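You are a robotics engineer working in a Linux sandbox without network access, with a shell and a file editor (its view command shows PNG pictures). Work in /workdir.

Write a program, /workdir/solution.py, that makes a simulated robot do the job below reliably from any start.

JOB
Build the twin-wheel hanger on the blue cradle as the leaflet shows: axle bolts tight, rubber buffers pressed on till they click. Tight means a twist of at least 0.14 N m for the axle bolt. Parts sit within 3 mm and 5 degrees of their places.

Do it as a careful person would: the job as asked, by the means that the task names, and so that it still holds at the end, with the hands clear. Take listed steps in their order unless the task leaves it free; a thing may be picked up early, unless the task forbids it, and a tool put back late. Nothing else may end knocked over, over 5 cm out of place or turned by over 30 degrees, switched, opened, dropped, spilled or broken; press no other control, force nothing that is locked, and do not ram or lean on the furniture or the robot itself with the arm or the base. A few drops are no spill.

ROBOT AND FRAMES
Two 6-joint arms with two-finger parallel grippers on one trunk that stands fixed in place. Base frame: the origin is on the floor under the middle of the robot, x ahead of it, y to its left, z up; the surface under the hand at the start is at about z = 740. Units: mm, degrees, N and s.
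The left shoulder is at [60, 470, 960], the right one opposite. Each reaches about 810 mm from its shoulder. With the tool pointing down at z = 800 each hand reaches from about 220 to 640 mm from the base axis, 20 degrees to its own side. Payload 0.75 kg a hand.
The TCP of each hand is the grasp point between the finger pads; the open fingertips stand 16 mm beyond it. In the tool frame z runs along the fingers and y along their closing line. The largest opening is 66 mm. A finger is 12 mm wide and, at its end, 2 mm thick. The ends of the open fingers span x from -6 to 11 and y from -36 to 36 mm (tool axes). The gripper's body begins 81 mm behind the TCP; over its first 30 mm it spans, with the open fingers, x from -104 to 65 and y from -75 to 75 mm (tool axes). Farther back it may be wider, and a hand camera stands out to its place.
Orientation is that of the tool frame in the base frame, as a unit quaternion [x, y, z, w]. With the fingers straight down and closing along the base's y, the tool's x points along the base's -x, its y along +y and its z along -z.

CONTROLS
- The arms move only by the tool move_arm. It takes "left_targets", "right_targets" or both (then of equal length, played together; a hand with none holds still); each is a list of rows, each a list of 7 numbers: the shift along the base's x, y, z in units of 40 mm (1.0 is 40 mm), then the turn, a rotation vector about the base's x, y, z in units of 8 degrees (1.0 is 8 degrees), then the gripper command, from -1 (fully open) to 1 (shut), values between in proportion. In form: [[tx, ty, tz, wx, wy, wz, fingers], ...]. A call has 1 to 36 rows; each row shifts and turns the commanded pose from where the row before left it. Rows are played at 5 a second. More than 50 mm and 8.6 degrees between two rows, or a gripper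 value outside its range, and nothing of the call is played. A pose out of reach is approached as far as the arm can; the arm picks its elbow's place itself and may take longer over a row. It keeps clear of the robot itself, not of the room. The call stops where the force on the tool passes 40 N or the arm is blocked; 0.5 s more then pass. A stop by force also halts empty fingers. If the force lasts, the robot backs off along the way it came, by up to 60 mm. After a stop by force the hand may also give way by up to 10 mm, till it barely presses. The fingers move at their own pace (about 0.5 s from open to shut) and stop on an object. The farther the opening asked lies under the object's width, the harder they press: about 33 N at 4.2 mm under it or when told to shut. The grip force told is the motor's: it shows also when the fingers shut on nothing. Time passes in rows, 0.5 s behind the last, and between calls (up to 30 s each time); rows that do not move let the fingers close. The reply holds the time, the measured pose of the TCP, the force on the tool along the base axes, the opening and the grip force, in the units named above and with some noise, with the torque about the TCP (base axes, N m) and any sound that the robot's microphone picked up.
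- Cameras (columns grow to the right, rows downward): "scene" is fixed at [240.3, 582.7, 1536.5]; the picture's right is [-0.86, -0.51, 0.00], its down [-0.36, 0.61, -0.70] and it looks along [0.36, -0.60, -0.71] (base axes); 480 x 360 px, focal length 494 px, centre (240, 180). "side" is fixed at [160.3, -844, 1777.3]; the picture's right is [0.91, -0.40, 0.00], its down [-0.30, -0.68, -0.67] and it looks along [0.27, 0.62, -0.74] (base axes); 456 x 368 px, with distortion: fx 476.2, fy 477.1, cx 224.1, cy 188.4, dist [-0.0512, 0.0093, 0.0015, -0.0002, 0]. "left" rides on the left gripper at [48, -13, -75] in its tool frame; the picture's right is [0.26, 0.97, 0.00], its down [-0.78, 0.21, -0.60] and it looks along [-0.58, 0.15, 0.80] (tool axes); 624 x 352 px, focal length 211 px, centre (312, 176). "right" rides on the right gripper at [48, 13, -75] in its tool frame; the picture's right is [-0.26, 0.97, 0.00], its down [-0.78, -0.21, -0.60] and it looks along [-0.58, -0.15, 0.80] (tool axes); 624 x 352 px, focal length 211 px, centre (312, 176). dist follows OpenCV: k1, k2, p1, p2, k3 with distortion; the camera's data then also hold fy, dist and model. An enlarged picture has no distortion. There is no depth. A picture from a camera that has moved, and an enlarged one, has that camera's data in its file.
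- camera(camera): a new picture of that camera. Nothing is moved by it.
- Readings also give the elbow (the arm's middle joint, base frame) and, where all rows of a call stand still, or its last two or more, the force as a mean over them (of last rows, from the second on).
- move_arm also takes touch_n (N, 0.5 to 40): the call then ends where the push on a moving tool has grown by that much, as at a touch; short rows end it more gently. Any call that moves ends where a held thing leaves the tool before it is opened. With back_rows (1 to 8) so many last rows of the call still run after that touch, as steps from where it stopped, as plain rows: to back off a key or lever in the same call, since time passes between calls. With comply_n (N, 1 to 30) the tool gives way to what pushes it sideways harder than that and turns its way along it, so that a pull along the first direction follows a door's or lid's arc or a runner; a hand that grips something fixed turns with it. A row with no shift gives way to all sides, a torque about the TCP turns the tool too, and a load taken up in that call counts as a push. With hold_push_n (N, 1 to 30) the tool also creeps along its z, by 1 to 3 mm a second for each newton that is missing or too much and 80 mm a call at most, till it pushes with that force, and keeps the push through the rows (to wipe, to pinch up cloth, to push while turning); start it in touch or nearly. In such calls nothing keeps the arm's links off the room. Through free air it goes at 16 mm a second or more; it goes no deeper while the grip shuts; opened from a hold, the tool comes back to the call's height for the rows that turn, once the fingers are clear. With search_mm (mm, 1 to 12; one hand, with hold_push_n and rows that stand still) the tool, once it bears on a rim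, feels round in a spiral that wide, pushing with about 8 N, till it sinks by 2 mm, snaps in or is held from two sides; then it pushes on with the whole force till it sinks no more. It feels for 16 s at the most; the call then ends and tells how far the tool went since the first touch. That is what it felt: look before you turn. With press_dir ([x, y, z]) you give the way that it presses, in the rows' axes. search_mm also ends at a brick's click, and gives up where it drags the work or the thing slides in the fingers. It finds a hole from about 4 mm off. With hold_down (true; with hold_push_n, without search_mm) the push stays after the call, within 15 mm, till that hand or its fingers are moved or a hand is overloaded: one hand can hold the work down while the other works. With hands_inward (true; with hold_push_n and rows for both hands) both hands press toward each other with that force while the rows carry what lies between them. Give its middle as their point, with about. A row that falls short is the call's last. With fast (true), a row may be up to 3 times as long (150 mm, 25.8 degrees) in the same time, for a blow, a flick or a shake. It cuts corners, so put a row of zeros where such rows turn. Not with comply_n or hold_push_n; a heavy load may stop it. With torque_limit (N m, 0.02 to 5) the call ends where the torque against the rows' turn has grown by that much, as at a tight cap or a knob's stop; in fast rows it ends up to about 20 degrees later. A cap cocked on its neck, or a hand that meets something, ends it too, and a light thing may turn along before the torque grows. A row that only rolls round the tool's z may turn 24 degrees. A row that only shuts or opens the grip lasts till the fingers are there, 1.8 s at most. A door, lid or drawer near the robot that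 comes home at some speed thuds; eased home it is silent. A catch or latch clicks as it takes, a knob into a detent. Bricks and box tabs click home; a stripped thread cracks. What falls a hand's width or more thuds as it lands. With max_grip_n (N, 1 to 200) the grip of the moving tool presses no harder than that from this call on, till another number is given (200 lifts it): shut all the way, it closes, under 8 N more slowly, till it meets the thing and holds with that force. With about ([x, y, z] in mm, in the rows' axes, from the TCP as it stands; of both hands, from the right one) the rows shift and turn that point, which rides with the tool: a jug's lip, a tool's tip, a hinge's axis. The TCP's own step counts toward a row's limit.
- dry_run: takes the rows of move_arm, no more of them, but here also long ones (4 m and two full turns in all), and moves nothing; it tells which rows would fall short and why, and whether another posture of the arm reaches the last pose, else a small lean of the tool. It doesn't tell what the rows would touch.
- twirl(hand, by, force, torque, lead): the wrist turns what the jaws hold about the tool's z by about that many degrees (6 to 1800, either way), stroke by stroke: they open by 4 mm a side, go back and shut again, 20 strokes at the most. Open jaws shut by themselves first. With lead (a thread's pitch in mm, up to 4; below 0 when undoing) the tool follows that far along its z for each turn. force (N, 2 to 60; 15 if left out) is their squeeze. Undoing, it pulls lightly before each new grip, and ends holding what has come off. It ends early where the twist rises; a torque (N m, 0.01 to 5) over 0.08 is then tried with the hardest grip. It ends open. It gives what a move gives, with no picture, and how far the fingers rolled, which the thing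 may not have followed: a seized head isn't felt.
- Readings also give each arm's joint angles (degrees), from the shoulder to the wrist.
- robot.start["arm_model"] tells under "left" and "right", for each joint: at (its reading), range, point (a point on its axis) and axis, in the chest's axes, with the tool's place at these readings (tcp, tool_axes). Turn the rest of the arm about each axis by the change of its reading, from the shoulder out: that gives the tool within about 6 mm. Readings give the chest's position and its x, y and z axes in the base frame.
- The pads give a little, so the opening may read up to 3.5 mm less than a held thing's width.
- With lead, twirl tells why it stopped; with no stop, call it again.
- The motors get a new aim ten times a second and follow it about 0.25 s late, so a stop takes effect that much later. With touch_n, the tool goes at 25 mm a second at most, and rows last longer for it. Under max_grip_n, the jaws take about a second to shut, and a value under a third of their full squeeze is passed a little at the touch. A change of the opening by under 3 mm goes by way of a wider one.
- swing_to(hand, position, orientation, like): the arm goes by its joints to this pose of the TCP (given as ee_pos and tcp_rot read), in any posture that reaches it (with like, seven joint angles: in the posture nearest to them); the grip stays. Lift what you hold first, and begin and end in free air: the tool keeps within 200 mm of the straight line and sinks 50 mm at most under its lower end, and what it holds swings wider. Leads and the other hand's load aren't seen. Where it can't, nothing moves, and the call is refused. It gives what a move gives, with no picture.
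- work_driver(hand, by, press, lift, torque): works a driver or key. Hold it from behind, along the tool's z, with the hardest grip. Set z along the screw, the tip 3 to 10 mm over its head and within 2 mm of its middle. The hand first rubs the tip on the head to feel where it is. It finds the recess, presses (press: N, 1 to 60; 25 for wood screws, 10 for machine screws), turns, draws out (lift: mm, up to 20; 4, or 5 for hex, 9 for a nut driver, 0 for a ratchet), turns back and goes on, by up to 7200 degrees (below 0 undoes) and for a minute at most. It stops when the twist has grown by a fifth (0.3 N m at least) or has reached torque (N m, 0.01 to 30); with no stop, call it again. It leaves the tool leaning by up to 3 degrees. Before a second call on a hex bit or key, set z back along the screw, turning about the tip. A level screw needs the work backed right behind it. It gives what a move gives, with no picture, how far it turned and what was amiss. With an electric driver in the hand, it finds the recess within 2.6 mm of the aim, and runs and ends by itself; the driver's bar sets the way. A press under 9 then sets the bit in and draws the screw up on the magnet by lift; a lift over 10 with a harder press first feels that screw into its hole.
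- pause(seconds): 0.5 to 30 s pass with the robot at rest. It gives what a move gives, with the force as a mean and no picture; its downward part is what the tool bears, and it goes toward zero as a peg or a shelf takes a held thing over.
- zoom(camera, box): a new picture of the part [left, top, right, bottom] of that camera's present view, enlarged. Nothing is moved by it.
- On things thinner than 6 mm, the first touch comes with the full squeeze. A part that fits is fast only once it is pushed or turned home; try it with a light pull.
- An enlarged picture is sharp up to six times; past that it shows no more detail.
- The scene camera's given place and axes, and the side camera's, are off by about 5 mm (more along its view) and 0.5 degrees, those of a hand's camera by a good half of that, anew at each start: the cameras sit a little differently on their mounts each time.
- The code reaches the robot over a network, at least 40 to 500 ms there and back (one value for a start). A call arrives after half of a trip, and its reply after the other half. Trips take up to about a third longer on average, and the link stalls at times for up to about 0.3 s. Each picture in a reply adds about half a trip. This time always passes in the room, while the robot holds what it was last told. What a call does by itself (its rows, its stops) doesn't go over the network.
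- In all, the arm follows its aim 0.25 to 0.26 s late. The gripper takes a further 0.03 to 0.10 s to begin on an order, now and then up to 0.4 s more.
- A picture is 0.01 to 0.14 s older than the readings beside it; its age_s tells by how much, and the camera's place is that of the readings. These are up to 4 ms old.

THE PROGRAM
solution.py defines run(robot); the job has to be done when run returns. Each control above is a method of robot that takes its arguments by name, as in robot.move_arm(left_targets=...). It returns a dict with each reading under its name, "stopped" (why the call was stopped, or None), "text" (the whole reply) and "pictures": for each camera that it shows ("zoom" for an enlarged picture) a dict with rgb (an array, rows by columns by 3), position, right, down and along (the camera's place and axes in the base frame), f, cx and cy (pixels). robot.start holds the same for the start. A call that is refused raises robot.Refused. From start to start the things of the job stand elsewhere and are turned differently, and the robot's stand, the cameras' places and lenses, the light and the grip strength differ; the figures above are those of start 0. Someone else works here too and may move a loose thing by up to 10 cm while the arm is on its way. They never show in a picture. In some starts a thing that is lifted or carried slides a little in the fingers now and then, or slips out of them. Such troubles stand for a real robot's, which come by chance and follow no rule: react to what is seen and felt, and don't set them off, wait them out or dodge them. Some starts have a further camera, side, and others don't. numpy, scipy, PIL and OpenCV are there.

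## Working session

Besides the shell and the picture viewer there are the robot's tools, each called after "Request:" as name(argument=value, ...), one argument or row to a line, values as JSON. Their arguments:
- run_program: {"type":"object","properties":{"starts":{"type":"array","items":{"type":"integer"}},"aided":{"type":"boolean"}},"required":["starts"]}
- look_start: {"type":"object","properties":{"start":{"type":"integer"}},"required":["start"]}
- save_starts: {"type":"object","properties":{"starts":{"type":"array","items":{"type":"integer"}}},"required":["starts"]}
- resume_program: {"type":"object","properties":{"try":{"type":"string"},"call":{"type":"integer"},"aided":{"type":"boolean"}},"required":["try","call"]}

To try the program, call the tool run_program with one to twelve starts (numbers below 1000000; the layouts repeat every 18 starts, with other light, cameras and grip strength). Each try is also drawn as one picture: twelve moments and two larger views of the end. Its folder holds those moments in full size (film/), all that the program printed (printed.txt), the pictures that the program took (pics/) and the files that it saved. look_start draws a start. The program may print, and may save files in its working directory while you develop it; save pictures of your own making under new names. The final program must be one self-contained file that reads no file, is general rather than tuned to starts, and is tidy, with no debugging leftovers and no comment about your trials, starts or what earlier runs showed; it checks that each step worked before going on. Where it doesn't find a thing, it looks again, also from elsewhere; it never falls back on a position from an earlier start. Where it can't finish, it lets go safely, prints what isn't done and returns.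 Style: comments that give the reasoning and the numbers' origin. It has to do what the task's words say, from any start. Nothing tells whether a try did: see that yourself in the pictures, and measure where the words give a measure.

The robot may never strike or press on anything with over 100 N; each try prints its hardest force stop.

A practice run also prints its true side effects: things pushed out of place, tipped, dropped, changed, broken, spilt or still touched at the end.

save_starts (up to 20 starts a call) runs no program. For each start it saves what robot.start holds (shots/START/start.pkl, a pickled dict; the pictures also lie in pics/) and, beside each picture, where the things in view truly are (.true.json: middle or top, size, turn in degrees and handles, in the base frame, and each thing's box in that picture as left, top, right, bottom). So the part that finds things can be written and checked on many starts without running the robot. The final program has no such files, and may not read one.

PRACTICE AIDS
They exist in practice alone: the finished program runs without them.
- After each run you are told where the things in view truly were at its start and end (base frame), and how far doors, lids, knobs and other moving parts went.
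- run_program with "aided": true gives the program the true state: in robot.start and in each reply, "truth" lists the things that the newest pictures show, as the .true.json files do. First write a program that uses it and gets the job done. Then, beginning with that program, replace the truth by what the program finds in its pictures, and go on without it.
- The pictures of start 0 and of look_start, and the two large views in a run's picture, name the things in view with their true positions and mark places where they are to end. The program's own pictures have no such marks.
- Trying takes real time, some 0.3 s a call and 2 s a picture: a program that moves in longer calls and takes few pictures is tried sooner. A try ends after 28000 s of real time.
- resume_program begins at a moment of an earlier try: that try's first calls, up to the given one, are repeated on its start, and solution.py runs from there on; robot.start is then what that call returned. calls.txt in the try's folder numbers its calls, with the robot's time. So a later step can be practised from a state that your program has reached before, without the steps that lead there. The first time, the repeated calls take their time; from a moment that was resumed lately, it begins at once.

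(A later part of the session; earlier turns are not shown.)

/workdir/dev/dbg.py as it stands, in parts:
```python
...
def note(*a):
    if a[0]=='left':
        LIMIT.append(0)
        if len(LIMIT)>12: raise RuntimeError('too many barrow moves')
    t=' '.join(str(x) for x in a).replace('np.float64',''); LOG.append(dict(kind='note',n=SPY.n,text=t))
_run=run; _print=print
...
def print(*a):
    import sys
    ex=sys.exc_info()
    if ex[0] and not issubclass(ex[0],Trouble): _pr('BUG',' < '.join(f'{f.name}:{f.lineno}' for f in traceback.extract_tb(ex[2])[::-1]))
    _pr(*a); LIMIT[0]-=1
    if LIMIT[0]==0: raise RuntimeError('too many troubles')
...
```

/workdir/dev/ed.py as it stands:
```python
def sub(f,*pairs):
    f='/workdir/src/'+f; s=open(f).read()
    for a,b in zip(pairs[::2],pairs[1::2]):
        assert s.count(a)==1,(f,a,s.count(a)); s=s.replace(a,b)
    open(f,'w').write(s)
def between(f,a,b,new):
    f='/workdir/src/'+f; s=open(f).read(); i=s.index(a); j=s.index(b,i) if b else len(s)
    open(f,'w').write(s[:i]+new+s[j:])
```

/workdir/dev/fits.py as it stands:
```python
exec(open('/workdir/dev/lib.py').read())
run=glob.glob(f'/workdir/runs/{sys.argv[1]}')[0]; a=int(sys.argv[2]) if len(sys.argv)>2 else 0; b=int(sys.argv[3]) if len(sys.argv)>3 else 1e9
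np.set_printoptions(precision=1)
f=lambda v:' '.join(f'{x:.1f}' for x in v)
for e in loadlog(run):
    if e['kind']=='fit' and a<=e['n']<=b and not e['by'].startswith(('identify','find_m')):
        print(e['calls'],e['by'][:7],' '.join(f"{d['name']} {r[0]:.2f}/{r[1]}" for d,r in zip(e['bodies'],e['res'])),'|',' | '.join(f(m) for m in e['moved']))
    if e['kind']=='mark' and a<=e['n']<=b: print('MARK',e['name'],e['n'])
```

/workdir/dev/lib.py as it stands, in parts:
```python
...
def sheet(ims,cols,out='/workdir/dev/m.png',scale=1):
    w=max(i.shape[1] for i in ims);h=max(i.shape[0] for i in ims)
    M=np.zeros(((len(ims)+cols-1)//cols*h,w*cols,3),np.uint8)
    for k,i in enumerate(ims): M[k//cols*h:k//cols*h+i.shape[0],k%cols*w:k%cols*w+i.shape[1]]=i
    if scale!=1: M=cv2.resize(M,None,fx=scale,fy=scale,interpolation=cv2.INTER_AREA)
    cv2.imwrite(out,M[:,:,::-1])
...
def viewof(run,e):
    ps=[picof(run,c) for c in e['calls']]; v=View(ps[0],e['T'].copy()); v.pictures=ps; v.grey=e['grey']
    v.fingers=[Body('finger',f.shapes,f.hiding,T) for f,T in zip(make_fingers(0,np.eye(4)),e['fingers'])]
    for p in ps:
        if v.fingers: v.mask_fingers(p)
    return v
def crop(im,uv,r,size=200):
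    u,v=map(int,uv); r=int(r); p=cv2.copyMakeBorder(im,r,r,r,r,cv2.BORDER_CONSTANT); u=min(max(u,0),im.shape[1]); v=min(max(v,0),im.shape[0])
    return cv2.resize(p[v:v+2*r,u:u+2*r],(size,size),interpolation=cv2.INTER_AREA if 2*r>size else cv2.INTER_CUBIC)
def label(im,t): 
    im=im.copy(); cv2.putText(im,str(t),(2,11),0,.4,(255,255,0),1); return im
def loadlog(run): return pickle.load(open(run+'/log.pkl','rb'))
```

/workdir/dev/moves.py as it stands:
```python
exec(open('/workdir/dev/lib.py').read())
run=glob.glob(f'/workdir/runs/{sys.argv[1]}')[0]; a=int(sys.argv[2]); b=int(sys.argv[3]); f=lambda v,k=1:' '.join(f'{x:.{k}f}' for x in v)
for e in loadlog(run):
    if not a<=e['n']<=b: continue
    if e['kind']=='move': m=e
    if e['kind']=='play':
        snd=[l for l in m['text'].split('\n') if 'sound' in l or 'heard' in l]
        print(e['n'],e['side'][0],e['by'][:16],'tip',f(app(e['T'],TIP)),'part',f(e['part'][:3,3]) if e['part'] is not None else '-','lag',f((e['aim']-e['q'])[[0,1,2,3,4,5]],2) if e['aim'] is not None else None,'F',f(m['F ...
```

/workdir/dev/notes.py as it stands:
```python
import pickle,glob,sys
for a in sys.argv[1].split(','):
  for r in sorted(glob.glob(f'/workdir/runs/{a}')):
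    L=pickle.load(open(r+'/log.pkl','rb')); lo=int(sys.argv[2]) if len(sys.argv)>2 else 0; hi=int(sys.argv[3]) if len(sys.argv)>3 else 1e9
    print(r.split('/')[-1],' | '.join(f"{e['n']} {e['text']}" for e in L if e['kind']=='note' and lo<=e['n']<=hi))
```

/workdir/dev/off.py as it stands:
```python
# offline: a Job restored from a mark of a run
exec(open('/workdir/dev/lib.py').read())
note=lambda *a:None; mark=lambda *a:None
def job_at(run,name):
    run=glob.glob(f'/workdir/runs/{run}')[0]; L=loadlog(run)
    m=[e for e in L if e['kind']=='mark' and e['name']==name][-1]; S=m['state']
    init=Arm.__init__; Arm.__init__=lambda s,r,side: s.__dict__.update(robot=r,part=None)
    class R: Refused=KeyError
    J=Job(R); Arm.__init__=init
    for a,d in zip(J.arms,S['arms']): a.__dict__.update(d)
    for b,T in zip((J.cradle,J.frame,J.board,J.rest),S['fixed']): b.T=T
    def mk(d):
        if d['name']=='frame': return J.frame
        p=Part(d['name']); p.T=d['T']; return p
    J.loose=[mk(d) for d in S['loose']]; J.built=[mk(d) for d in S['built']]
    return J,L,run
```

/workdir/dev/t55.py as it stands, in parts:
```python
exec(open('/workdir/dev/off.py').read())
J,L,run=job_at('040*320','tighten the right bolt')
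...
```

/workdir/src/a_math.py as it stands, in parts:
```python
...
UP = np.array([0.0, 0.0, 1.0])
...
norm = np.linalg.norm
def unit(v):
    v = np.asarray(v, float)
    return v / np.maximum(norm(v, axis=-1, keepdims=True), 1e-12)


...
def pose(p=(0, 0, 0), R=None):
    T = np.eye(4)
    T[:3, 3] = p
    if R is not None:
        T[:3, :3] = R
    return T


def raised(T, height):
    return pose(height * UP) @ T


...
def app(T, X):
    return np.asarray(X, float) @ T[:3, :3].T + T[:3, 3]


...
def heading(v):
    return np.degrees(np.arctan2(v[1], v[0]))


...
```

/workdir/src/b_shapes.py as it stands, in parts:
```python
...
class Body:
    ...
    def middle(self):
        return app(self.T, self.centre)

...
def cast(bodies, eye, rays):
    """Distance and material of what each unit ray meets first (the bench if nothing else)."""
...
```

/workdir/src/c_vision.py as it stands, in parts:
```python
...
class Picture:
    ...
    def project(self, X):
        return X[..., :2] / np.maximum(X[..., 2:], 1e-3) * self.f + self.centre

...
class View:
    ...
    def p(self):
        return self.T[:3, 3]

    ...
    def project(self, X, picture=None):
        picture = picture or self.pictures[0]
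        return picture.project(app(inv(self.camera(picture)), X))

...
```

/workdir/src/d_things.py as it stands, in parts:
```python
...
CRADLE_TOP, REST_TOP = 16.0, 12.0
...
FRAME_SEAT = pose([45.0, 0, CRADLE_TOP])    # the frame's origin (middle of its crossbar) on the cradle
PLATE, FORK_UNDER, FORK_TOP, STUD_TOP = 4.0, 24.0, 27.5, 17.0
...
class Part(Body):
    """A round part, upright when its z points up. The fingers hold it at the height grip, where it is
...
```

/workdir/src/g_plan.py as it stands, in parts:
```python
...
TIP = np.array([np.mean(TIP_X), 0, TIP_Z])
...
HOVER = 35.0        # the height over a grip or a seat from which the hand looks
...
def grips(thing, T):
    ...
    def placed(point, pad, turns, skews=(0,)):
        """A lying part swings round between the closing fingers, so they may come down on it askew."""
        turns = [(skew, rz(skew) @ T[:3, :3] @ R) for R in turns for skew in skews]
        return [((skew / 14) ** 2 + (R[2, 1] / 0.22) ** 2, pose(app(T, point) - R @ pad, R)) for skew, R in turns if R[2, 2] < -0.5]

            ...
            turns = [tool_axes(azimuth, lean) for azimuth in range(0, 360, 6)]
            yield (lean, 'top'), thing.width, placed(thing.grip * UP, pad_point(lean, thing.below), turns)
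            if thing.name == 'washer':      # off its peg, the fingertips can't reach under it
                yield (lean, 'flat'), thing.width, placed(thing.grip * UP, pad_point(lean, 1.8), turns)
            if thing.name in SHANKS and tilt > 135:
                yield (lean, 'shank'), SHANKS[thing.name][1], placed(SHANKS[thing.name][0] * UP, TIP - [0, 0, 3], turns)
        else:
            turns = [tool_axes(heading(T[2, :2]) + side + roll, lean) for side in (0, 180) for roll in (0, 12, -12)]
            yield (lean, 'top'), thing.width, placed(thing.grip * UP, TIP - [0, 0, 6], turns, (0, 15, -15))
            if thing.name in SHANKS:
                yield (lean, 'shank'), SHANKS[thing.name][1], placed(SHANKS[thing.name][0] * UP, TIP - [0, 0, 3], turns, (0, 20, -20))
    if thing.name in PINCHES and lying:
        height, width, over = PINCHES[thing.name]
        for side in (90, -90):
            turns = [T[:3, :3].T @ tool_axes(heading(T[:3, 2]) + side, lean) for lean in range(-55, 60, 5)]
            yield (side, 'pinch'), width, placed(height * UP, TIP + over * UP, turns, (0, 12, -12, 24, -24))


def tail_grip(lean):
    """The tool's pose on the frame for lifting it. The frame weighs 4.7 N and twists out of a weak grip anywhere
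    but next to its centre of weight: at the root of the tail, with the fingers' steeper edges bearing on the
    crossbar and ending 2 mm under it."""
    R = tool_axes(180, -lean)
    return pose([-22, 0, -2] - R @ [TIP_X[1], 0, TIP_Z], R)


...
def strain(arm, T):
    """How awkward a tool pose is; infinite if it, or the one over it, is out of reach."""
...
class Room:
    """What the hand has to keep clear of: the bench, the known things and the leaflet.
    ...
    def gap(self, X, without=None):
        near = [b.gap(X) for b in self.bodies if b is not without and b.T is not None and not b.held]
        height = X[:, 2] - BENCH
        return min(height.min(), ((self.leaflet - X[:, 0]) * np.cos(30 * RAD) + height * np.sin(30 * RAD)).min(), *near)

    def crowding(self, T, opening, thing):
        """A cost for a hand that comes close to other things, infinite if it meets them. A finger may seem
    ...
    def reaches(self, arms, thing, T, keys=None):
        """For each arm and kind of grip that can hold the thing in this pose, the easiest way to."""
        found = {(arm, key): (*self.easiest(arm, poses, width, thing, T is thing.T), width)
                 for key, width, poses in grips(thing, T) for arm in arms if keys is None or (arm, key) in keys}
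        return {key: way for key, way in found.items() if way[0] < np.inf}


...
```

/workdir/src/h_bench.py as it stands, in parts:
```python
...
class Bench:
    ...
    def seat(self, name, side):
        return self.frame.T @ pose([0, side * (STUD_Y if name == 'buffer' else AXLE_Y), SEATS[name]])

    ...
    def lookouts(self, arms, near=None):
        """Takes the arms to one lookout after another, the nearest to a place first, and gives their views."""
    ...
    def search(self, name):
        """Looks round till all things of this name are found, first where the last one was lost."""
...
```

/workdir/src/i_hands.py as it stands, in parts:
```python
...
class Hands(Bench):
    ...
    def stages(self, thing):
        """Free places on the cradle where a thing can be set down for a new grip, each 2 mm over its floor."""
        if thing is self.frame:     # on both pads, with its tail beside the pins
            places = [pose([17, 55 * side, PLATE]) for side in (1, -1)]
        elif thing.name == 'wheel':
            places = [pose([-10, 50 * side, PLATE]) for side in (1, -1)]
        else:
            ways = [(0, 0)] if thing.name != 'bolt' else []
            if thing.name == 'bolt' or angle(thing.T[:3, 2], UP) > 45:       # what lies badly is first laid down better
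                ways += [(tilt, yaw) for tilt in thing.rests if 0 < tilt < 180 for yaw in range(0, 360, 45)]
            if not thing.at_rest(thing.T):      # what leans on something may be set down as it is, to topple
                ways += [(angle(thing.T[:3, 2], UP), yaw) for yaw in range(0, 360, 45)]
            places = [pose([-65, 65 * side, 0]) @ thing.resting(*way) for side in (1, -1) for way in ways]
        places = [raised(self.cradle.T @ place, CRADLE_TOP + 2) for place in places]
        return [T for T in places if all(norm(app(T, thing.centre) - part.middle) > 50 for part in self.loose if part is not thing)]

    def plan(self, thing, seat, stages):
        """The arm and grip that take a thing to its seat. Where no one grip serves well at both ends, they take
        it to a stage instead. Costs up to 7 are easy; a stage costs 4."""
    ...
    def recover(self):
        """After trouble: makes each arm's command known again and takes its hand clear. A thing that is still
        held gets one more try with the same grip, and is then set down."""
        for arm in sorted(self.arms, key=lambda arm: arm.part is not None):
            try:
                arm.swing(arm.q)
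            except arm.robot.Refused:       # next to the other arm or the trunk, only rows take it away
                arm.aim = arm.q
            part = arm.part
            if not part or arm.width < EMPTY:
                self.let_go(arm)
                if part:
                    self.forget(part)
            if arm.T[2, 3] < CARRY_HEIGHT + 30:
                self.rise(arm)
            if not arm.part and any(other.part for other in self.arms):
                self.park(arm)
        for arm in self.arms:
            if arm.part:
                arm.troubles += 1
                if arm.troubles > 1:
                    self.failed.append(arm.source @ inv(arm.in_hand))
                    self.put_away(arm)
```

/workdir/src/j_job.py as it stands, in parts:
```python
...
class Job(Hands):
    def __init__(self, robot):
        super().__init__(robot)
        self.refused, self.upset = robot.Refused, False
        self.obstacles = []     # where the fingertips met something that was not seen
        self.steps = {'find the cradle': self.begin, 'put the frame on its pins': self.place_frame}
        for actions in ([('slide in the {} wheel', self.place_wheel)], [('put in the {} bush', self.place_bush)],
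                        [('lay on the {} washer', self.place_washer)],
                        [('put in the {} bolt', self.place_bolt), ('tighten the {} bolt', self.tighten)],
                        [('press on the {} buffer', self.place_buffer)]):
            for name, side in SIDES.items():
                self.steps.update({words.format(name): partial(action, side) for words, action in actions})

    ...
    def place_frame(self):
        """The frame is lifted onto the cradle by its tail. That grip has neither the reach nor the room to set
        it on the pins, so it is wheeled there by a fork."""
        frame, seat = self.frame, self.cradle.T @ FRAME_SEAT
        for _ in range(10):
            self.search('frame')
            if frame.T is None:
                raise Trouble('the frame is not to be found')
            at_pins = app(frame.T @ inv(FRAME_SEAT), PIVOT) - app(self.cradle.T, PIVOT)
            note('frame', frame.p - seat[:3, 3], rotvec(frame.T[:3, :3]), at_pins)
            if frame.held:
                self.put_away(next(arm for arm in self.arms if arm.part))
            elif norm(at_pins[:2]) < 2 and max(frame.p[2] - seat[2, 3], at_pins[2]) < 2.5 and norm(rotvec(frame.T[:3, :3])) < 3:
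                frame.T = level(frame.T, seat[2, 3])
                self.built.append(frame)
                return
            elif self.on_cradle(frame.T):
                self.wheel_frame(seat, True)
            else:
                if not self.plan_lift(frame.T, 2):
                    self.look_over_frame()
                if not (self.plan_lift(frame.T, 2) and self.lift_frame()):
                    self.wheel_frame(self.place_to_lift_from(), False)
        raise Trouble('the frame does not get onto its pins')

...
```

View /workdir/dev/m.png

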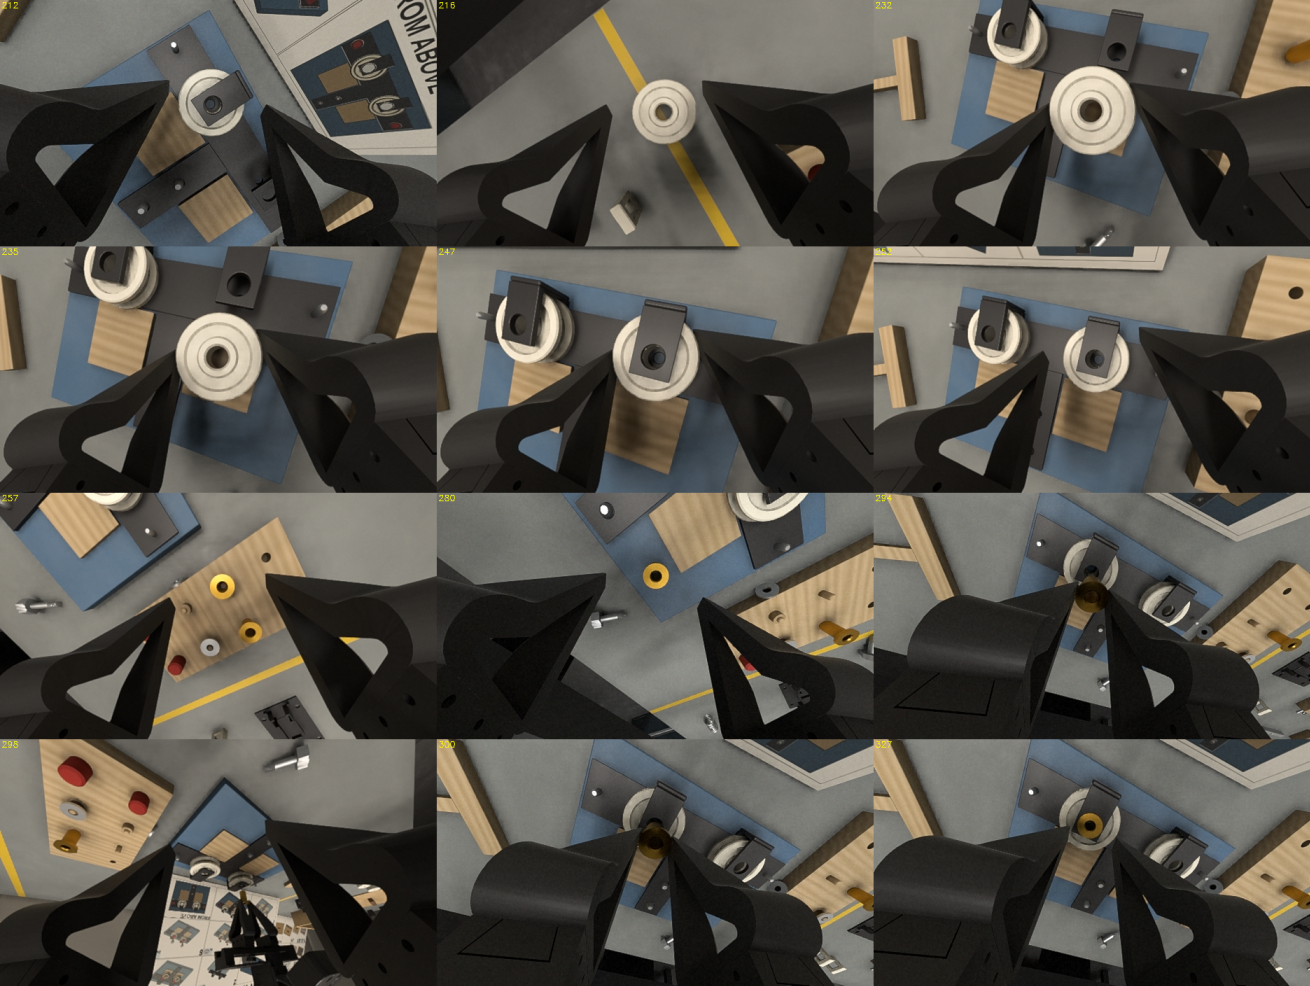

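```bash
cd /workdir; python3 - <<'E'
exec(open('/workdir/dev/lib.py').read())
run=glob.glob('/workdir/runs/041*331')[0]; L=loadlog(run)
ims=[];seen=set()
for e in L:
    if e['kind']=='fit' and e['by'] in('sight','orient') and e['n']<240 and e['calls'][0] not in seen:
        seen.add(e['calls'][0]); v=viewof(run,e); uv=v.project(np.array([471,-88,765.]))
        if 0<uv[0]<624 and 0<uv[1]<352: ims.append(label(crop(v.pictures[0].rgb,uv,50,160),e['calls'][0]))
sheet(ims,8)
E
python3 dev/notes.py '041*331' 30 215 | tr '|' '\n' | grep -v identify | cut -c1-120; ls runs/041_start331/film
```

```text
 45 frame [-95.5 267.7  -5.1] [-0.4 -0.2 21.9] [-88.8 233.7  -5.3] 
 48 shift 6 0 0 6.5 
 48 wheel l (-5, (1, 0)) 0.6 
 59 short -1.3 
 66 frame [-90.2 269.7  -4.5] [-0.3 -0.2 21.8] [-83.6 235.7  -4.7] 
 70 lift l 15 
 95 hold [-0.8 -0.  -0.3 -0.1 -0.7 -0.1] 
 95 frame [-83.6 270.3   8.9] [-0.4 -0.3 22.9] [-76.4 234.9   8.6] 
 108 frame [-27.1 -55.8   4. ] [0. 0. 0.] [-27.1 -55.8   4. ] 
 108 wheel l (-10, (1, 180)) 0.5 
 117 short -0.5 
 152 left 2.1 
 157 frame [ 0.4  0.2 -0.2] [-0.1  0.1  0.4] [ 0.4 -0.4 -0.1] 
 165 wheel l (-30, 'top') 2.1  
 179 short -2.0 
 213 wheel off [0.7 0.7 0.2] 
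 213 wheel r (-35, 'top') 4.1 
00_0s.png
01_46s.png
02_111s.png
03_180s.png
04_291s.png
05_473s.png
06_780s.png
07_965s.png
08_1192s.png
09_1467s.png
10_1923s.png
11_2337s.png
```

View /workdir/dev/m.png

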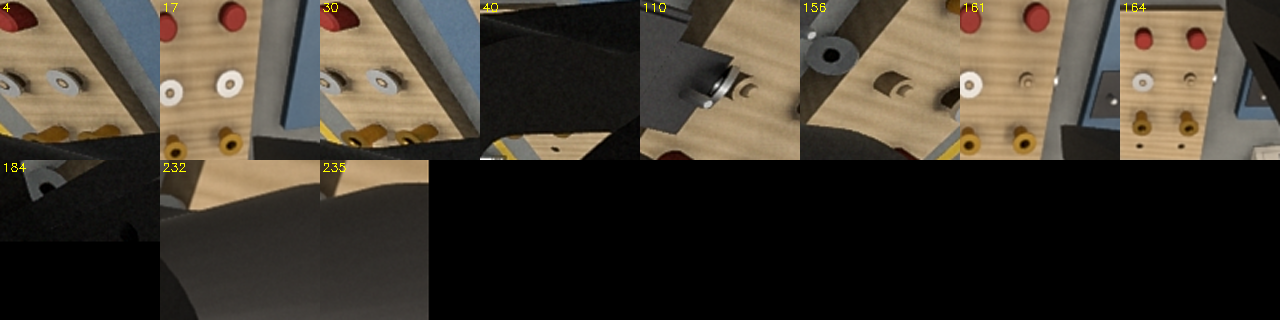

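```bash
cd /workdir; python3 - <<'E'
exec(open('/workdir/dev/ed.py').read())
sub('i_hands.py',
"""        places = [raised(self.cradle.T @ place, CRADLE_TOP + 2) for place in places]
        return [T""",
"""        places = [raised(self.cradle.T @ place, CRADLE_TOP + 2) for place in places]
        if thing is self.frame:     # its crossbar juts out beyond the cradle, level with the top of the board
            room = Room([self.board, *self.loose], np.inf)
            return [T for T in places if room.gap(app(T, thing.underside)) > 3] or places[:1]
        return [T""")
sub('j_job.py',
"""        frame, seat = self.frame, self.cradle.T @ FRAME_SEAT
        for _ in range(10):
""",
"""        frame, seat = self.frame, self.cradle.T @ FRAME_SEAT
        self.search('board')        # it may stand in the frame's way
        for _ in range(10):
""")
sub('h_bench.py',
"""        for arm in self.arms:
            for _, view in self.lookouts([arm]):
""",
"""        for arm in self.arms:
            arm.shift[:2] = self.arms[0].shift[:2]      # the error of the cradle's first guess is the same for both
            for _, view in self.lookouts([arm]):
""")
E
cat > /tmp/a.py <<'E'
exec(open('/workdir/dev/off.py').read())
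for r in sorted(glob.glob('/workdir/runs/04[01]*')):
    J,L,run=job_at(r.split('/')[-1],'find the cradle')
    side=[e['text'].split()[1] for e in L if e['kind']=='note' and e['text'].startswith('lift')]
    st=[e['text'] for e in L if e['kind']=='note' and e['text'].startswith('frame [-2') and '[0. 0. 0.]' in e['text']]
    arm=J.arms[0]; row=[]
    for s in (1,-1):
        T=raised(J.cradle.T@pose([17,55*s,PLATE]),CRADLE_TOP+2)
        row.append((round(Room([J.board,*J.loose],np.inf).gap(app(T,J.frame.underside))),[round(strain(arm,T@tail_grip(l)),1) for l in (15,30)]))
    print(r[-3:],J.cradle.p[:2].round(),J.board.T is not None,side,[s[6:20] for s in st],str(row).replace('np.float64',''),len(J.stages(J.frame)),arm.shift.round(),J.arms[1].shift.round())
E
python3 /tmp/a.py
```

```text
306 [527.  -3.] True ['l'] ['[-27.2  51.8  '] [(4, [(3.5), (1.1)]), (-2, [inf, inf])] 1 [-16.  -9.   0.] [ -9. -12.   0.]
307 [479.   3.] True ['l'] ['[-26.8  54.   '] [(22, [(0.5), (1.0)]), (19, [inf, inf])] 2 [-12.   4.  -0.] [-12.  -6.  -0.]
309 [473. -51.] True ['l'] ['[-26.9  54.1  '] [(22, [(3.9), (1.2)]), (3, [inf, inf])] 2 [-25. -12.  -0.] [-19.  -1.  -0.]
310 [431. -12.] True ['l', 'l'] ['[-27.   53.1  '] [(22, [(0.3), (1.0)]), (3, [inf, (4.3)])] 1 [-15. -18.  -0.] [-12. -12.  -1.]
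311 [497.  63.] True ['l'] ['[-26.9  52.2  '] [(22, [(0.3), (1.1)]), (13, [inf, (3.1)])] 2 [11. 25.  0.] [9. 5. 0.]
314 [488. -24.] True ['l'] ['[-28.   54.5  '] [(22, [(0.4), (1.0)]), (1, [inf, inf])] 1 [ -3. -28.  -0.] [ -7. -17.  -0.]
315 [440.   9.] True ['l'] ['[-26.6  53.8  '] [(22, [(0.3), (1.1)]), (4, [inf, (7.1)])] 2 [-0. 13. -0.] [ 5.  2. -0.]
317 [494. -57.] True ['l'] ['[-26.8  53.3  '] [(22, [(4.2), (1.4)]), (3, [inf, inf])] 2 [  4. -11.  -0.] [  1. -12.  -0.]
320 [482. 147.] False ['l', 'l'] ['[-26.4  54.4  '] [(22, [(0.3), (1.3)]), (22, [(0.3), (1.0)])] 2 [-15.  -7.  -1.] [ -2. -11.  -0.]
321 [479. 126.] True ['l'] ['[-27.3  53.8  '] [(22, [(0.4), (1.2)]), (3, [(1.1), (1.0)])] 1 [-19.  26.  -0.] [-20.  22.  -1.]
322 [476. -54.] True ['l'] ['[-26.3  53.1  '] [(22, [(4.3), (1.3)]), (5, [inf, inf])] 2 [-20. -11.  -1.] [-13.  -6.  -0.]
323 [443.  48.] True ['l'] ['[-26.8  54.4  '] [(22, [(0.3), (1.1)]), (1, [(1.7), (1.0)])] 1 [ 1. -1. -0.] [ 13. -15.   1.]
324 [530.  -9.] True ['l'] ['[-26.3  54.2  '] [(4, [(3.6), (1.1)]), (-2, [inf, inf])] 1 [-13. -14.   0.] [ -5. -20.  -0.]
326 [494.  99.] False ['l'] ['[-26.4  54.2  '] [(22, [(0.3), (1.2)]), (22, [(1.0), (1.0)])] 2 [ 2.  1. -0.] [ 4.  1. -0.]
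329 [497.  63.] True ['l'] ['[-26.5  53.3  '] [(22, [(0.3), (1.1)]), (12, [inf, (2.9)])] 2 [10. 23. -0.] [ 7.  5. -0.]
330 [557. -45.] False ['l'] ['[-26.6  52.9  '] [(22, [(3.6), (1.1)]), (18, [inf, inf])] 2 [ 16. -48.  -0.] [ 7. 44. -0.]
331 [440.  87.] True ['l'] ['[-27.1 -55.8  '] [(22, [(0.3), (1.3)]), (2, [(0.3), (1.0)])] 1 [ -1. -14.  -0.] [-14.  -6.  -0.]
332 [488. -30.] True ['l'] ['[-26.1  52.4  '] [(22, [(0.4), (1.0)]), (1, [inf, inf])] 1 [ -3. -35.  -0.] [ -7. -25.  -0.]
334 [539.  69.] True ['l'] ['[-26.1  54.1  '] [(8, [(0.6), (1.0)]), (2, [inf, inf])] 1 [-1. 25. -0.] [-9. 28.  0.]
335 [491. -57.] True ['l'] ['[-26.7  53.   '] [(22, [(4.5), (1.4)]), (2, [inf, inf])] 1 [ -0. -10.  -0.] [ -1. -11.  -0.]
336 [476. 102.] True ['l', 'l', 'l'] ['[-26.9  53.3  '] [(5, [(0.3), (1.1)]), (4, [(0.8), (1.0)])] 2 [-24.  -4.  -1.] [ -2. -21.   0.]
337 [494. -18.] True ['l', 'l', 'l'] ['[-26.5  53.5  '] [(22, [(0.5), (1.0)]), (4, [inf, inf])] 2 [  3. -17.  -0.] [ -1. -18.  -1.]
338 [482. 147.] False ['l', 'l', 'l'] ['[-26.8  54.8  '] [(22, [(0.3), (1.3)]), (22, [(0.3), (1.0)])] 2 [-15.  -7.  -1.] [ -1. -10.  -1.]
341 [443.  48.] True ['l', 'l', 'l'] ['[-26.9  55.8  '] [(22, [(0.3), (1.1)]), (2, [(1.7), (1.0)])] 1 [-0. -1. -0.] [ 13. -14.   1.]
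```

```bash
cd /workdir; python3 - <<'E'
exec(open('/workdir/dev/ed.py').read())
sub('i_hands.py',
"""        if thing is self.frame:     # its crossbar juts out beyond the cradle, level with the top of the board
            room = Room([self.board, *self.loose], np.inf)
            return [T for T in places if room.gap(app(T, thing.underside)) > 3] or places[:1]
""",
"""        if thing is self.frame:     # its crossbar juts out, level with the top of the board: to the left, if that is free
            room = Room([self.board, *self.loose], np.inf)
            return [max(places, key=lambda T: room.gap(app(T, thing.underside)) > 3)]
""")
sub('j_job.py',
"""        self.search('board')        # it may stand in the frame's way
""","")
E
for r in 336 337 338 341; do python3 dev/notes.py "041*$r" 30 200 | tr '|' '\n' | grep -v identify | cut -c1-130; done; python3 dev/moves.py '041*336' 58 76 | cut -c1-150;  python3 dev/moves.py '041*336' 122 142 | cut -c1-150
```

```text
041_start336 37 short 0.3 
 44 frame [-44.4 282.1  -4.3] [-5.  -2.8 42.9] [-18.8 219.1  -5.5] 
 47 lift l 15 
 70 hold [-0.7 -0.8 -1.4 -6.4 -3.  -0.4] 
 73 !! put the frame on its pins: the frame tips in the fingers 
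 78 frame [-40.9 286.   -3.4] [-6.1 -4.1 43. ] [-14.6 222.7  -5.7] 
 81 lift l 15 
 103 hold [-0.5  0.  -0.2  0.1 -5.9 -0.2] 
 106 !! put the frame on its pins: the frame tips in the fingers 
 111 frame [-34.  290.9  -1.5] [-0.1 -0.3 44.4] [ -7.9 227.2  -1.8] 
 115 shift -12 0 0 4 
 115 wheel l (0, (-1, 0)) 0.7 
 127 short -0.3 
 134 frame [-42.  285.9  -4.6] [-4.9 -3.  44.1] [-14.9 221.5  -5.9] 
 138 lift l 15 
 162 hold [-0.9 -0.  -0.1 -0.1 -0.8 -0.1] 
 162 frame [-37.  290.8   9.3] [-4.6 -3.6 44. ] [ -9.9 226.7   7. ] 
 174 frame [-26.9  53.3   4. ] [0. 0. 0.] [-26.9  53.3   4. ] 
 174 wheel l (-15, (1, 180)) 0.9 
 186 short -0.2
041_start337 32 shift 36 12 0 6.5 
 32 wheel l (-5, (1, 180)) 0.5 
 40 short 0.2 
 47 frame [-122.8  297.9   -5.4] [ -6.6  -2.8 121.4] [ 17.1 220.2   0.4] 
 50 lift l 15 
 73 hold [  1.1  -0.6  -4.6  -4.1 -11.9  -0.7] 
 76 !! put the frame on its pins: the frame tips in the fingers 
 81 frame [-123.8  300.3   -5.5] [ -5.2  -4.  121.5] [ 16.3 223.   -2.1] 
 84 lift l 15 
 108 hold [  1.2  -0.6  -3.5  -4.2 -13.4  -1. ] 
 111 !! put the frame on its pins: the frame tips in the fingers 
 116 frame [-128.4  304.5   -6.2] [ -5.4  -2.5 123. ] [ 13.5 228.2  -1.5] 
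 119 lift l 20 
 144 hold [ 0.6  0.2 -3.4  0.8 -1.8  0.2] 
 144 frame [-133.5  310.9    1.5] [-12.7   7.  124.4] [ 10.4 235.2  20.5] 
 155 frame [-26.5  53.5   4. ] [0. 0. 0.] [-26.5  53.5   4. ] 
 155 wheel l (-35, (1, 180)) 3.5 
 161 short -0.1
041_start338 32 shift -6 18 0 6.5 
 32 wheel l (-5, (-1, 0)) 0.5 
 40 short -0.1 
 47 frame [-101.1  216.    -4.6] [  -0.2   -0.5 -129.2] [ 47.4 286.3  -5. ] 
 51 lift l 15 
 75 hold [ 0.5 -0.3 -2.2 -1.8 -7.2 -0.6] 
 78 !! put the frame on its pins: the frame tips in the fingers 
 83 frame [-103.6  213.    -3.9] [  -1.4   -1.4 -128.6] [ 44.  283.7  -6.2] 
 86 lift l 15 
 110 hold [ 0.  -0.4 -2.  -2.2 -4.6 -0.6] 
 113 !! put the frame on its pins: the frame tips in the fingers 
 118 frame [-107.4  208.7   -2.3] [  -8.2   -2.5 -129.2] [ 39.4 277.3 -13. ] 
 121 lift l 15 
 143 hold [-0.3 -0.1 -1.4 -0.6 -1.2 -0.2] 
 143 frame [-112.4  205.2    8.6] [  -1.5   -1.8 -129.1] [ 35.9 275.3   6. ] 
 156 frame [-26.8  54.8   4. ] [0. 0. 0.] [-26.8  54.8   4. ] 
 156 wheel l (-10, (1, 180)) 0.7 
 167 short 0.2
 32 frame [-87.7 179.5  -6.7] [   9.2    9.6 -105.6] [ 28.5 268.4  11.4] 
 35 shift -30 -12 0 6.5 
 35 wheel l (-5, (-1, 0)) 0.6 
 44 short 0.0 
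 51 frame [-90.5 211.4  -3.9] [   0.3   -0.  -106.3] [ 26.1 298.8  -3.6] 
 55 lift l 15 
 77 hold [-0.5  0.1 -1.6  0.2 -1.4 -0.1] 
 77 frame [-95.5 207.8   6.2] [   0.1    0.2 -105.9] [ 20.4 295.3   6.5] 
 79 !! put the frame on its pins: the left arm was stopped in row 1 (left hand): the held thing left the tool; the commanded pose 
 101 frame [-96.3 201.5  -2.7] [  -0.7    0.4 -104.1] [ 16.8 289.7  -3.2] 
 104 lift l 15 
 128 hold [-0.9  0.1 -1.   0.7 -0.8 -0.6] 
 128 frame [-98.9 198.1   8.8] [   0.3   -0.4 -103.4] [ 13.2 286.6   8.8] 
 130 !! put the frame on its pins: the left arm was stopped in row 1 (left hand): the held thing left the tool; the commanded pose
 152 frame [-103.1  179.3   -6.4] [   9.5    9.9 -106.3] [ 14.2 267.8  12.2] 
 155 shift -30 0 0 6.5 
 155 wheel l (-5, (-1, 0)) 0.6 
 163 short -0.2 
 170 frame [-94.6 207.3  -4. ] [   0.3    0.1 -106.8] [ 22.7 294.5  -3.6] 
 174 lift l 15 
 197 hold [-0.7  0.1 -0.6  0.5 -0.8  0.1] 
 197 frame [-97.5 202.    7.7] [   0.1   -0.1 -106.6] [ 19.6 289.2   7.7]
58 l set_fingers<lift tip 454.0 361.6 747.6 part - lag -0.14 -0.42 -0.07 0.62 -0.50 -0.65 F -0 1 2 Mz -0.02 w 40.9 
59 l nudge<lift_frame tip 457.9 365.7 748.4 part - lag 0.51 -0.39 -0.05 0.70 -0.54 -0.42 F -0 -0 1 Mz -0.01 w 40.9 
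60 l nudge<lift_frame tip 458.5 366.6 747.5 part - lag 0.70 -0.55 -0.04 0.48 -0.55 -0.34 F -2 -1 2 Mz -0.02 w 40.9 
61 l nudge<lift_frame tip 458.8 367.5 747.4 part - lag 0.72 -0.57 -0.03 0.63 -0.61 -0.49 F -2 -2 0 Mz 0.01 w 40.9 
62 l set_fingers<lift tip 459.1 368.1 747.4 part - lag 0.65 -0.58 -0.09 0.40 -0.49 -0.34 F -2 -2 2 Mz 0.0 w 35.8 
63 l set_fingers<lift tip 459.8 369.9 747.4 part - lag 0.26 -0.55 -0.10 0.86 -0.28 -0.84 F -0 -1 0 Mz 0.04 w 40.7 
64 l nudge<lift_frame tip 460.4 370.1 747.5 part - lag 0.27 -0.56 -0.11 0.45 -0.45 -0.35 F -1 -0 0 Mz 0.02 w 40.9 
65 l nudge<lift_frame tip 461.0 369.4 747.4 part - lag 0.25 -0.56 -0.18 0.05 -0.25 -0.18 F 1 -0 0 Mz -0.01 w 40.7 
66 l nudge<lift_frame tip 460.9 369.4 747.3 part - lag 0.25 -0.56 -0.21 -0.07 -0.23 -0.15 F 1 0 -0 Mz 0.01 w 40.7 
67 l set_fingers<lift tip 460.9 369.3 747.2 part - lag 0.18 -0.57 -0.18 0.27 -0.19 -0.40 F 1 -1 2 Mz 0.0 w 35.8 
68 l follow<rise tip 458.5 369.5 758.4 part 477.9 387.9 762.3 lag 0.23 -2.17 -0.50 0.29 -0.06 0.03 F 2 -2 -6 Mz 0.02 w 35.8 
71 l follow<lift_fram tip 460.9 369.5 748.6 part 480.1 388.0 752.6 lag 0.12 -0.31 -1.30 0.80 -0.06 -0.51 F -3 -0 -2 Mz 0.09 w 35.8 
72 l set_fingers<let_ tip 462.9 369.3 749.7 part - lag 0.16 -0.32 -1.08 0.32 -0.08 -0.29 F -3 0 1 Mz -0.05 w 47.9 
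73 l follow<lift_fram tip 454.6 362.5 747.6 part - lag -0.28 -0.36 -0.92 0.00 0.25 0.07 F -2 0 0 Mz 0.01 w 47.9 
75 l set_fingers<let_ tip 455.9 362.5 747.6 part - lag 0.00 -1.02 -0.51 -0.22 0.09 0.56 F -1 -0 -0 Mz 0.02 w 59.9 
76 l follow<rise tip 457.2 361.3 784.5 part - lag 0.06 -1.51 -0.84 0.28 -0.05 0.01 F -1 -1 -2 Mz -0.01 w 59.9 
122 l nudge<settle tip 519.8 354.3 774.8 part - lag 0.25 -0.58 -0.97 -0.22 0.68 0.11 F -0 -0 0 Mz -0.03 w 39.8 
123 l nudge<lower tip 518.5 354.5 773.0 part - lag 0.23 -0.48 -1.09 -0.18 0.72 0.13 F 1 -0 -1 Mz -0.03 w 39.8 
124 l nudge<lower tip 517.5 355.0 773.0 part - lag 0.22 -0.29 -1.25 -0.24 0.51 0.14 F -1 -1 0 Mz 0.0 w 39.8 
125 l nudge<lower tip 517.6 355.0 773.0 part - lag 0.22 -0.22 -1.22 -0.33 0.17 0.14 F -1 -0 1 Mz 0.01 w 39.8 
126 l nudge<lower tip 518.9 353.4 773.3 part - lag 0.22 -0.14 -1.12 -0.07 0.14 0.20 F -1 -1 0 Mz -0.02 w 39.8 
127 l nudge<lower tip 518.2 353.9 770.7 part - lag 0.29 -0.39 -0.95 0.15 -0.02 0.22 F -2 1 -0 Mz 0.06 w 39.8 
128 l set_fingers<pick tip 518.4 354.1 770.7 part - lag 0.26 -0.42 -0.90 0.15 -0.05 0.19 F -2 0 1 Mz -0.04 w 25.9 
129 l follow<wheel_fra tip 503.9 355.8 809.7 part 479.9 391.0 777.2 lag -0.29 -2.22 -0.37 -0.41 0.05 -0.29 F 3 0 -5 Mz -0.12 w 25.9 
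130 l follow<wheel_fra tip 508.0 348.5 775.3 part 479.6 388.1 752.8 lag -0.38 -0.38 -1.17 0.03 -0.26 -0.20 F -4 2 1 Mz 0.03 w 25.9 
131 l set_fingers<let_ tip 510.0 346.6 775.9 part - lag -0.15 -0.38 -1.10 -0.15 0.28 -0.03 F -1 -0 1 Mz -0.02 w 37.9 
132 l follow<rise tip 513.3 345.4 814.3 part - lag -0.06 -1.78 -0.90 -0.04 0.23 0.17 F 1 -0 -1 Mz 0.06 w 37.9 
136 l follow<travel tip 457.8 367.4 797.0 part - lag -0.34 -0.38 -0.07 -0.08 -0.18 -0.21 F 0 0 1 Mz 0.0 w 65.9 
139 l follow<descend tip 456.1 365.9 764.0 part - lag -0.30 -0.21 -0.05 0.42 -0.34 -0.41 F 0 -1 2 Mz 0.0 w 45.9 
140 l nudge<settle tip 455.8 365.7 762.1 part - lag -0.28 -0.24 -0.15 0.32 -0.16 -0.38 F 1 0 1 Mz 0.01 w 45.9 
141 l nudge<lower tip 454.9 366.0 759.9 part - lag -0.24 -0.25 -0.18 0.46 -0.40 -0.57 F 0 -0 1 Mz 0.01 w 45.9 
142 l nudge<lower tip 456.2 365.8 758.5 part - lag -0.32 -0.21 -0.19 0.56 -0.27 -0.93 F 0 -0 0 Mz -0.04 w 45.9 
```

```bash
cd /workdir; cat > /tmp/a.py <<'E'
exec(open('/workdir/dev/off.py').read())
J,L,run=job_at('041*331','lay on the left washer')
print([(p.name,p.p.round()) for p in J.loose], J.board.T is not None and J.board.p)
es=[e for e in L if e['kind']=='fit' and e['by']=='best_pose' and 1060<e['n']<1083]
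e=max(es,key=lambda e:(list(e['res'].values())[0] if isinstance(e['res'],dict) else e['res'][0])[-2])
w=Part('washer'); w.T=e['bodies'][0]['T']; w.fallen=True; J.loose.append(w)
for d in e['scene']:
    if d['name']=='board': J.board.T=d['T']
print(w.middle,w.T[:3,2],J.board.p,heading(J.board.T[:,0]),J.board.gap(w.middle[None]))
here=J.room(w,w.T).reaches(J.arms,w,w.T)
for (a,k),(c,T,o,wd) in here.items():
    eye=app(raised(T,HOVER),a.mount[:3,3]); X=app(w.T,w.corners); rays=unit(X-eye)
    vis=(cast([b for b in J.known if b is not w],eye,rays)[0]>norm(X-eye,axis=1)-1).mean()
    print(a.side,k,round(c,1),round(strain(a,T),1),round(J.room(w).crowding(T,o,w),1),T[:3,2].round(2),o,'vis',vis)
t=time.time(); print(J.plan(w,J.seat('washer',-1),J.stages(w)),time.time()-t)
E
python3 /tmp/a.py; python3 dev/fits.py '041*331' 820 845 | grep -v best_po | cut -c1-150;python3 dev/fits.py '041*331' 1082 1090 | grep -v best_po | cut -c1-150
```

```text
[('bolt', array([ 600., -242.,  744.])), ('bolt', array([315.,  -6., 744.])), ('buffer', array([ 420., -101.,  759.])), ('buffer', array([ 421., -153.,  759.]))] [ 495.47 -125.89  738.86]
[474.18 -68.54 750.35] [-0.    0.94  0.33] [ 494.96 -125.66  738.99] 0.6597567285595011 5.355322108504723
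left (-40, 'top') 40.6 8.4 18.3 [ 0.   -0.51 -0.86] 34.0 vis 1.0
right (70, 'top') 37.4 8.7 16.7 [ 0.   -0.01 -1.  ] 36.0 vis 1.0
(np.float64(42.36886355457746), <__main__.Arm object at 0x7fcabfe03cb0>, (-40, 'top'), None) 32.221357107162476
[824] orient cradle 0.99/141 | 0.1 0.0 0.0 0.0 -0.0 0.1
[828, 829] sight cradle 0.83/155 frame 0.82/135 | -0.2 0.8 -0.1 0.1 -0.3 0.1 | -0.1 0.1 -0.0 -0.0 0.0 0.3
[828, 829] locate washer 0.45/83 | 0.3 -3.0 -0.0 0.2 -0.0 1.7 | -0.0 0.1 0.1 -0.0 0.0 -0.0
[828, 829] locate washer 0.39/104 | -2.3 -0.4 -0.1 1.5 -0.0 1.2 | 0.0 0.0 0.0 -0.0 -0.0 0.0
[831, 832] sight cradle 0.99/168 frame 0.82/154 | -0.5 -0.4 0.2 0.1 -0.3 0.0 | 0.0 -0.2 -0.0 0.0 0.0 -0.2
[831, 832] locate washer 0.52/56 | 0.1 -3.3 -0.0 0.2 -0.0 1.3 | 0.0 0.1 0.0 -0.0 0.0 0.0
[831, 832] locate washer 0.55/55 | 3.6 -1.2 -0.0 -1.9 0.2 -2.4 | -0.0 0.0 -0.0 0.0 0.0 -0.0
[1084, 1085] sight cradle 1.00/49 frame 0.97/36 | -0.2 -0.5 0.4 -0.1 -0.0 -0.0 | 0.1 -0.2 0.0 -0.0 -0.0 -0.2
[1084, 1085] locate washer 0.93/165 | 0.1 0.4 0.3 0.0 0.0 -1.6 | 0.2 -0.4 -0.6 0.1 -0.1 0.0
```

```bash
cd /workdir; python3 - <<'E'
exec(open('/workdir/dev/ed.py').read())
sub('g_plan.py',
"""            yield (lean, 'top'), thing.width, placed(thing.grip * UP, TIP - [0, 0, 6], turns, (0, 15, -15))
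""",
"""            poses = placed(thing.grip * UP, TIP - [0, 0, 6], turns, (0, 15, -15))
            if thing.name == 'washer':      # it leans on something, so there may be room only for a corner of the fingertips
                poses += [(askew + 2, tool) for x in (3, -3) for askew, tool in placed(thing.grip * UP, TIP - [x, 0, 3], turns, (0, 15, -15))]
            yield (lean, 'top'), thing.width, poses
""")
E
python3 /tmp/a.py
```

```text
[('bolt', array([ 600., -242.,  744.])), ('bolt', array([315.,  -6., 744.])), ('buffer', array([ 420., -101.,  759.])), ('buffer', array([ 421., -153.,  759.]))] [ 495.47 -125.89  738.86]
[474.18 -68.54 750.35] [-0.    0.94  0.33] [ 494.96 -125.66  738.99] 0.6597567285595011 5.355322108504723
right (-90, 'top') 19.5 0.5 5.0 [-0.    0.33 -0.94] 36.0 vis 1.0
right (-85, 'top') 6.7 0.6 4.1 [-0.    0.25 -0.97] 36.0 vis 1.0
right (-80, 'top') 6.5 0.3 3.3 [ 0.2   0.16 -0.97] 36.0 vis 1.0
right (-75, 'top') 5.4 0.6 2.1 [ 0.2   0.07 -0.98] 36.0 vis 1.0
right (-70, 'top') 6.0 1.5 1.7 [ 0.2  -0.02 -0.98] 36.0 vis 1.0
right (-65, 'top') 7.7 3.5 1.4 [ 0.19 -0.1  -0.98] 36.0 vis 1.0
right (-55, 'top') 42.0 inf 16.1 [ 0.24 -0.22 -0.95] 34.0 vis 1.0
left (-50, 'top') 9.8 6.4 0.6 [ 0.16 -0.36 -0.92] 36.0 vis 1.0
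left (-45, 'top') 8.3 4.5 1.0 [ 0.15 -0.44 -0.89] 36.0 vis 1.0
left (-40, 'top') 9.6 4.4 2.4 [ 0.14 -0.51 -0.85] 36.0 vis 1.0
left (-35, 'top') 25.6 4.5 16.2 [ 0.27 -0.54 -0.8 ] 34.0 vis 1.0
left (40, 'top') 22.6 1.4 16.4 [ 0.26 -0.46 -0.85] 34.0 vis 1.0
left (45, 'top') 7.2 2.5 1.9 [ 0.15 -0.44 -0.89] 36.0 vis 1.0
left (50, 'top') 7.7 4.2 0.7 [ 0.16 -0.36 -0.92] 36.0 vis 1.0
right (60, 'top') 36.8 4.9 15.8 [ 0.22 -0.14 -0.96] 34.0 vis 1.0
right (65, 'top') 7.7 4.2 0.7 [ 0.19 -0.1  -0.98] 36.0 vis 1.0
right (70, 'top') 5.6 1.8 1.0 [ 0.2  -0.02 -0.98] 36.0 vis 1.0
right (75, 'top') 4.9 0.9 1.3 [ 0.2   0.07 -0.98] 36.0 vis 1.0
right (80, 'top') 5.1 0.8 1.5 [ 0.2   0.16 -0.97] 36.0 vis 0.75
right (85, 'top') 5.6 1.4 2.2 [-0.    0.25 -0.97] 36.0 vis 0.5
right (90, 'top') 6.4 1.4 3.0 [-0.    0.33 -0.94] 36.0 vis 0.5
right (95, 'top') 19.8 2.0 3.8 [-0.    0.41 -0.91] 36.0 vis 0.4166666666666667
right (100, 'top') 33.5 2.9 16.6 [-0.    0.49 -0.87] 36.0 vis 0.3333333333333333
(np.float64(10.568202895621127), <__main__.Arm object at 0x7fd523623cb0>, (-45, 'top'), None) 41.27848935127258
```

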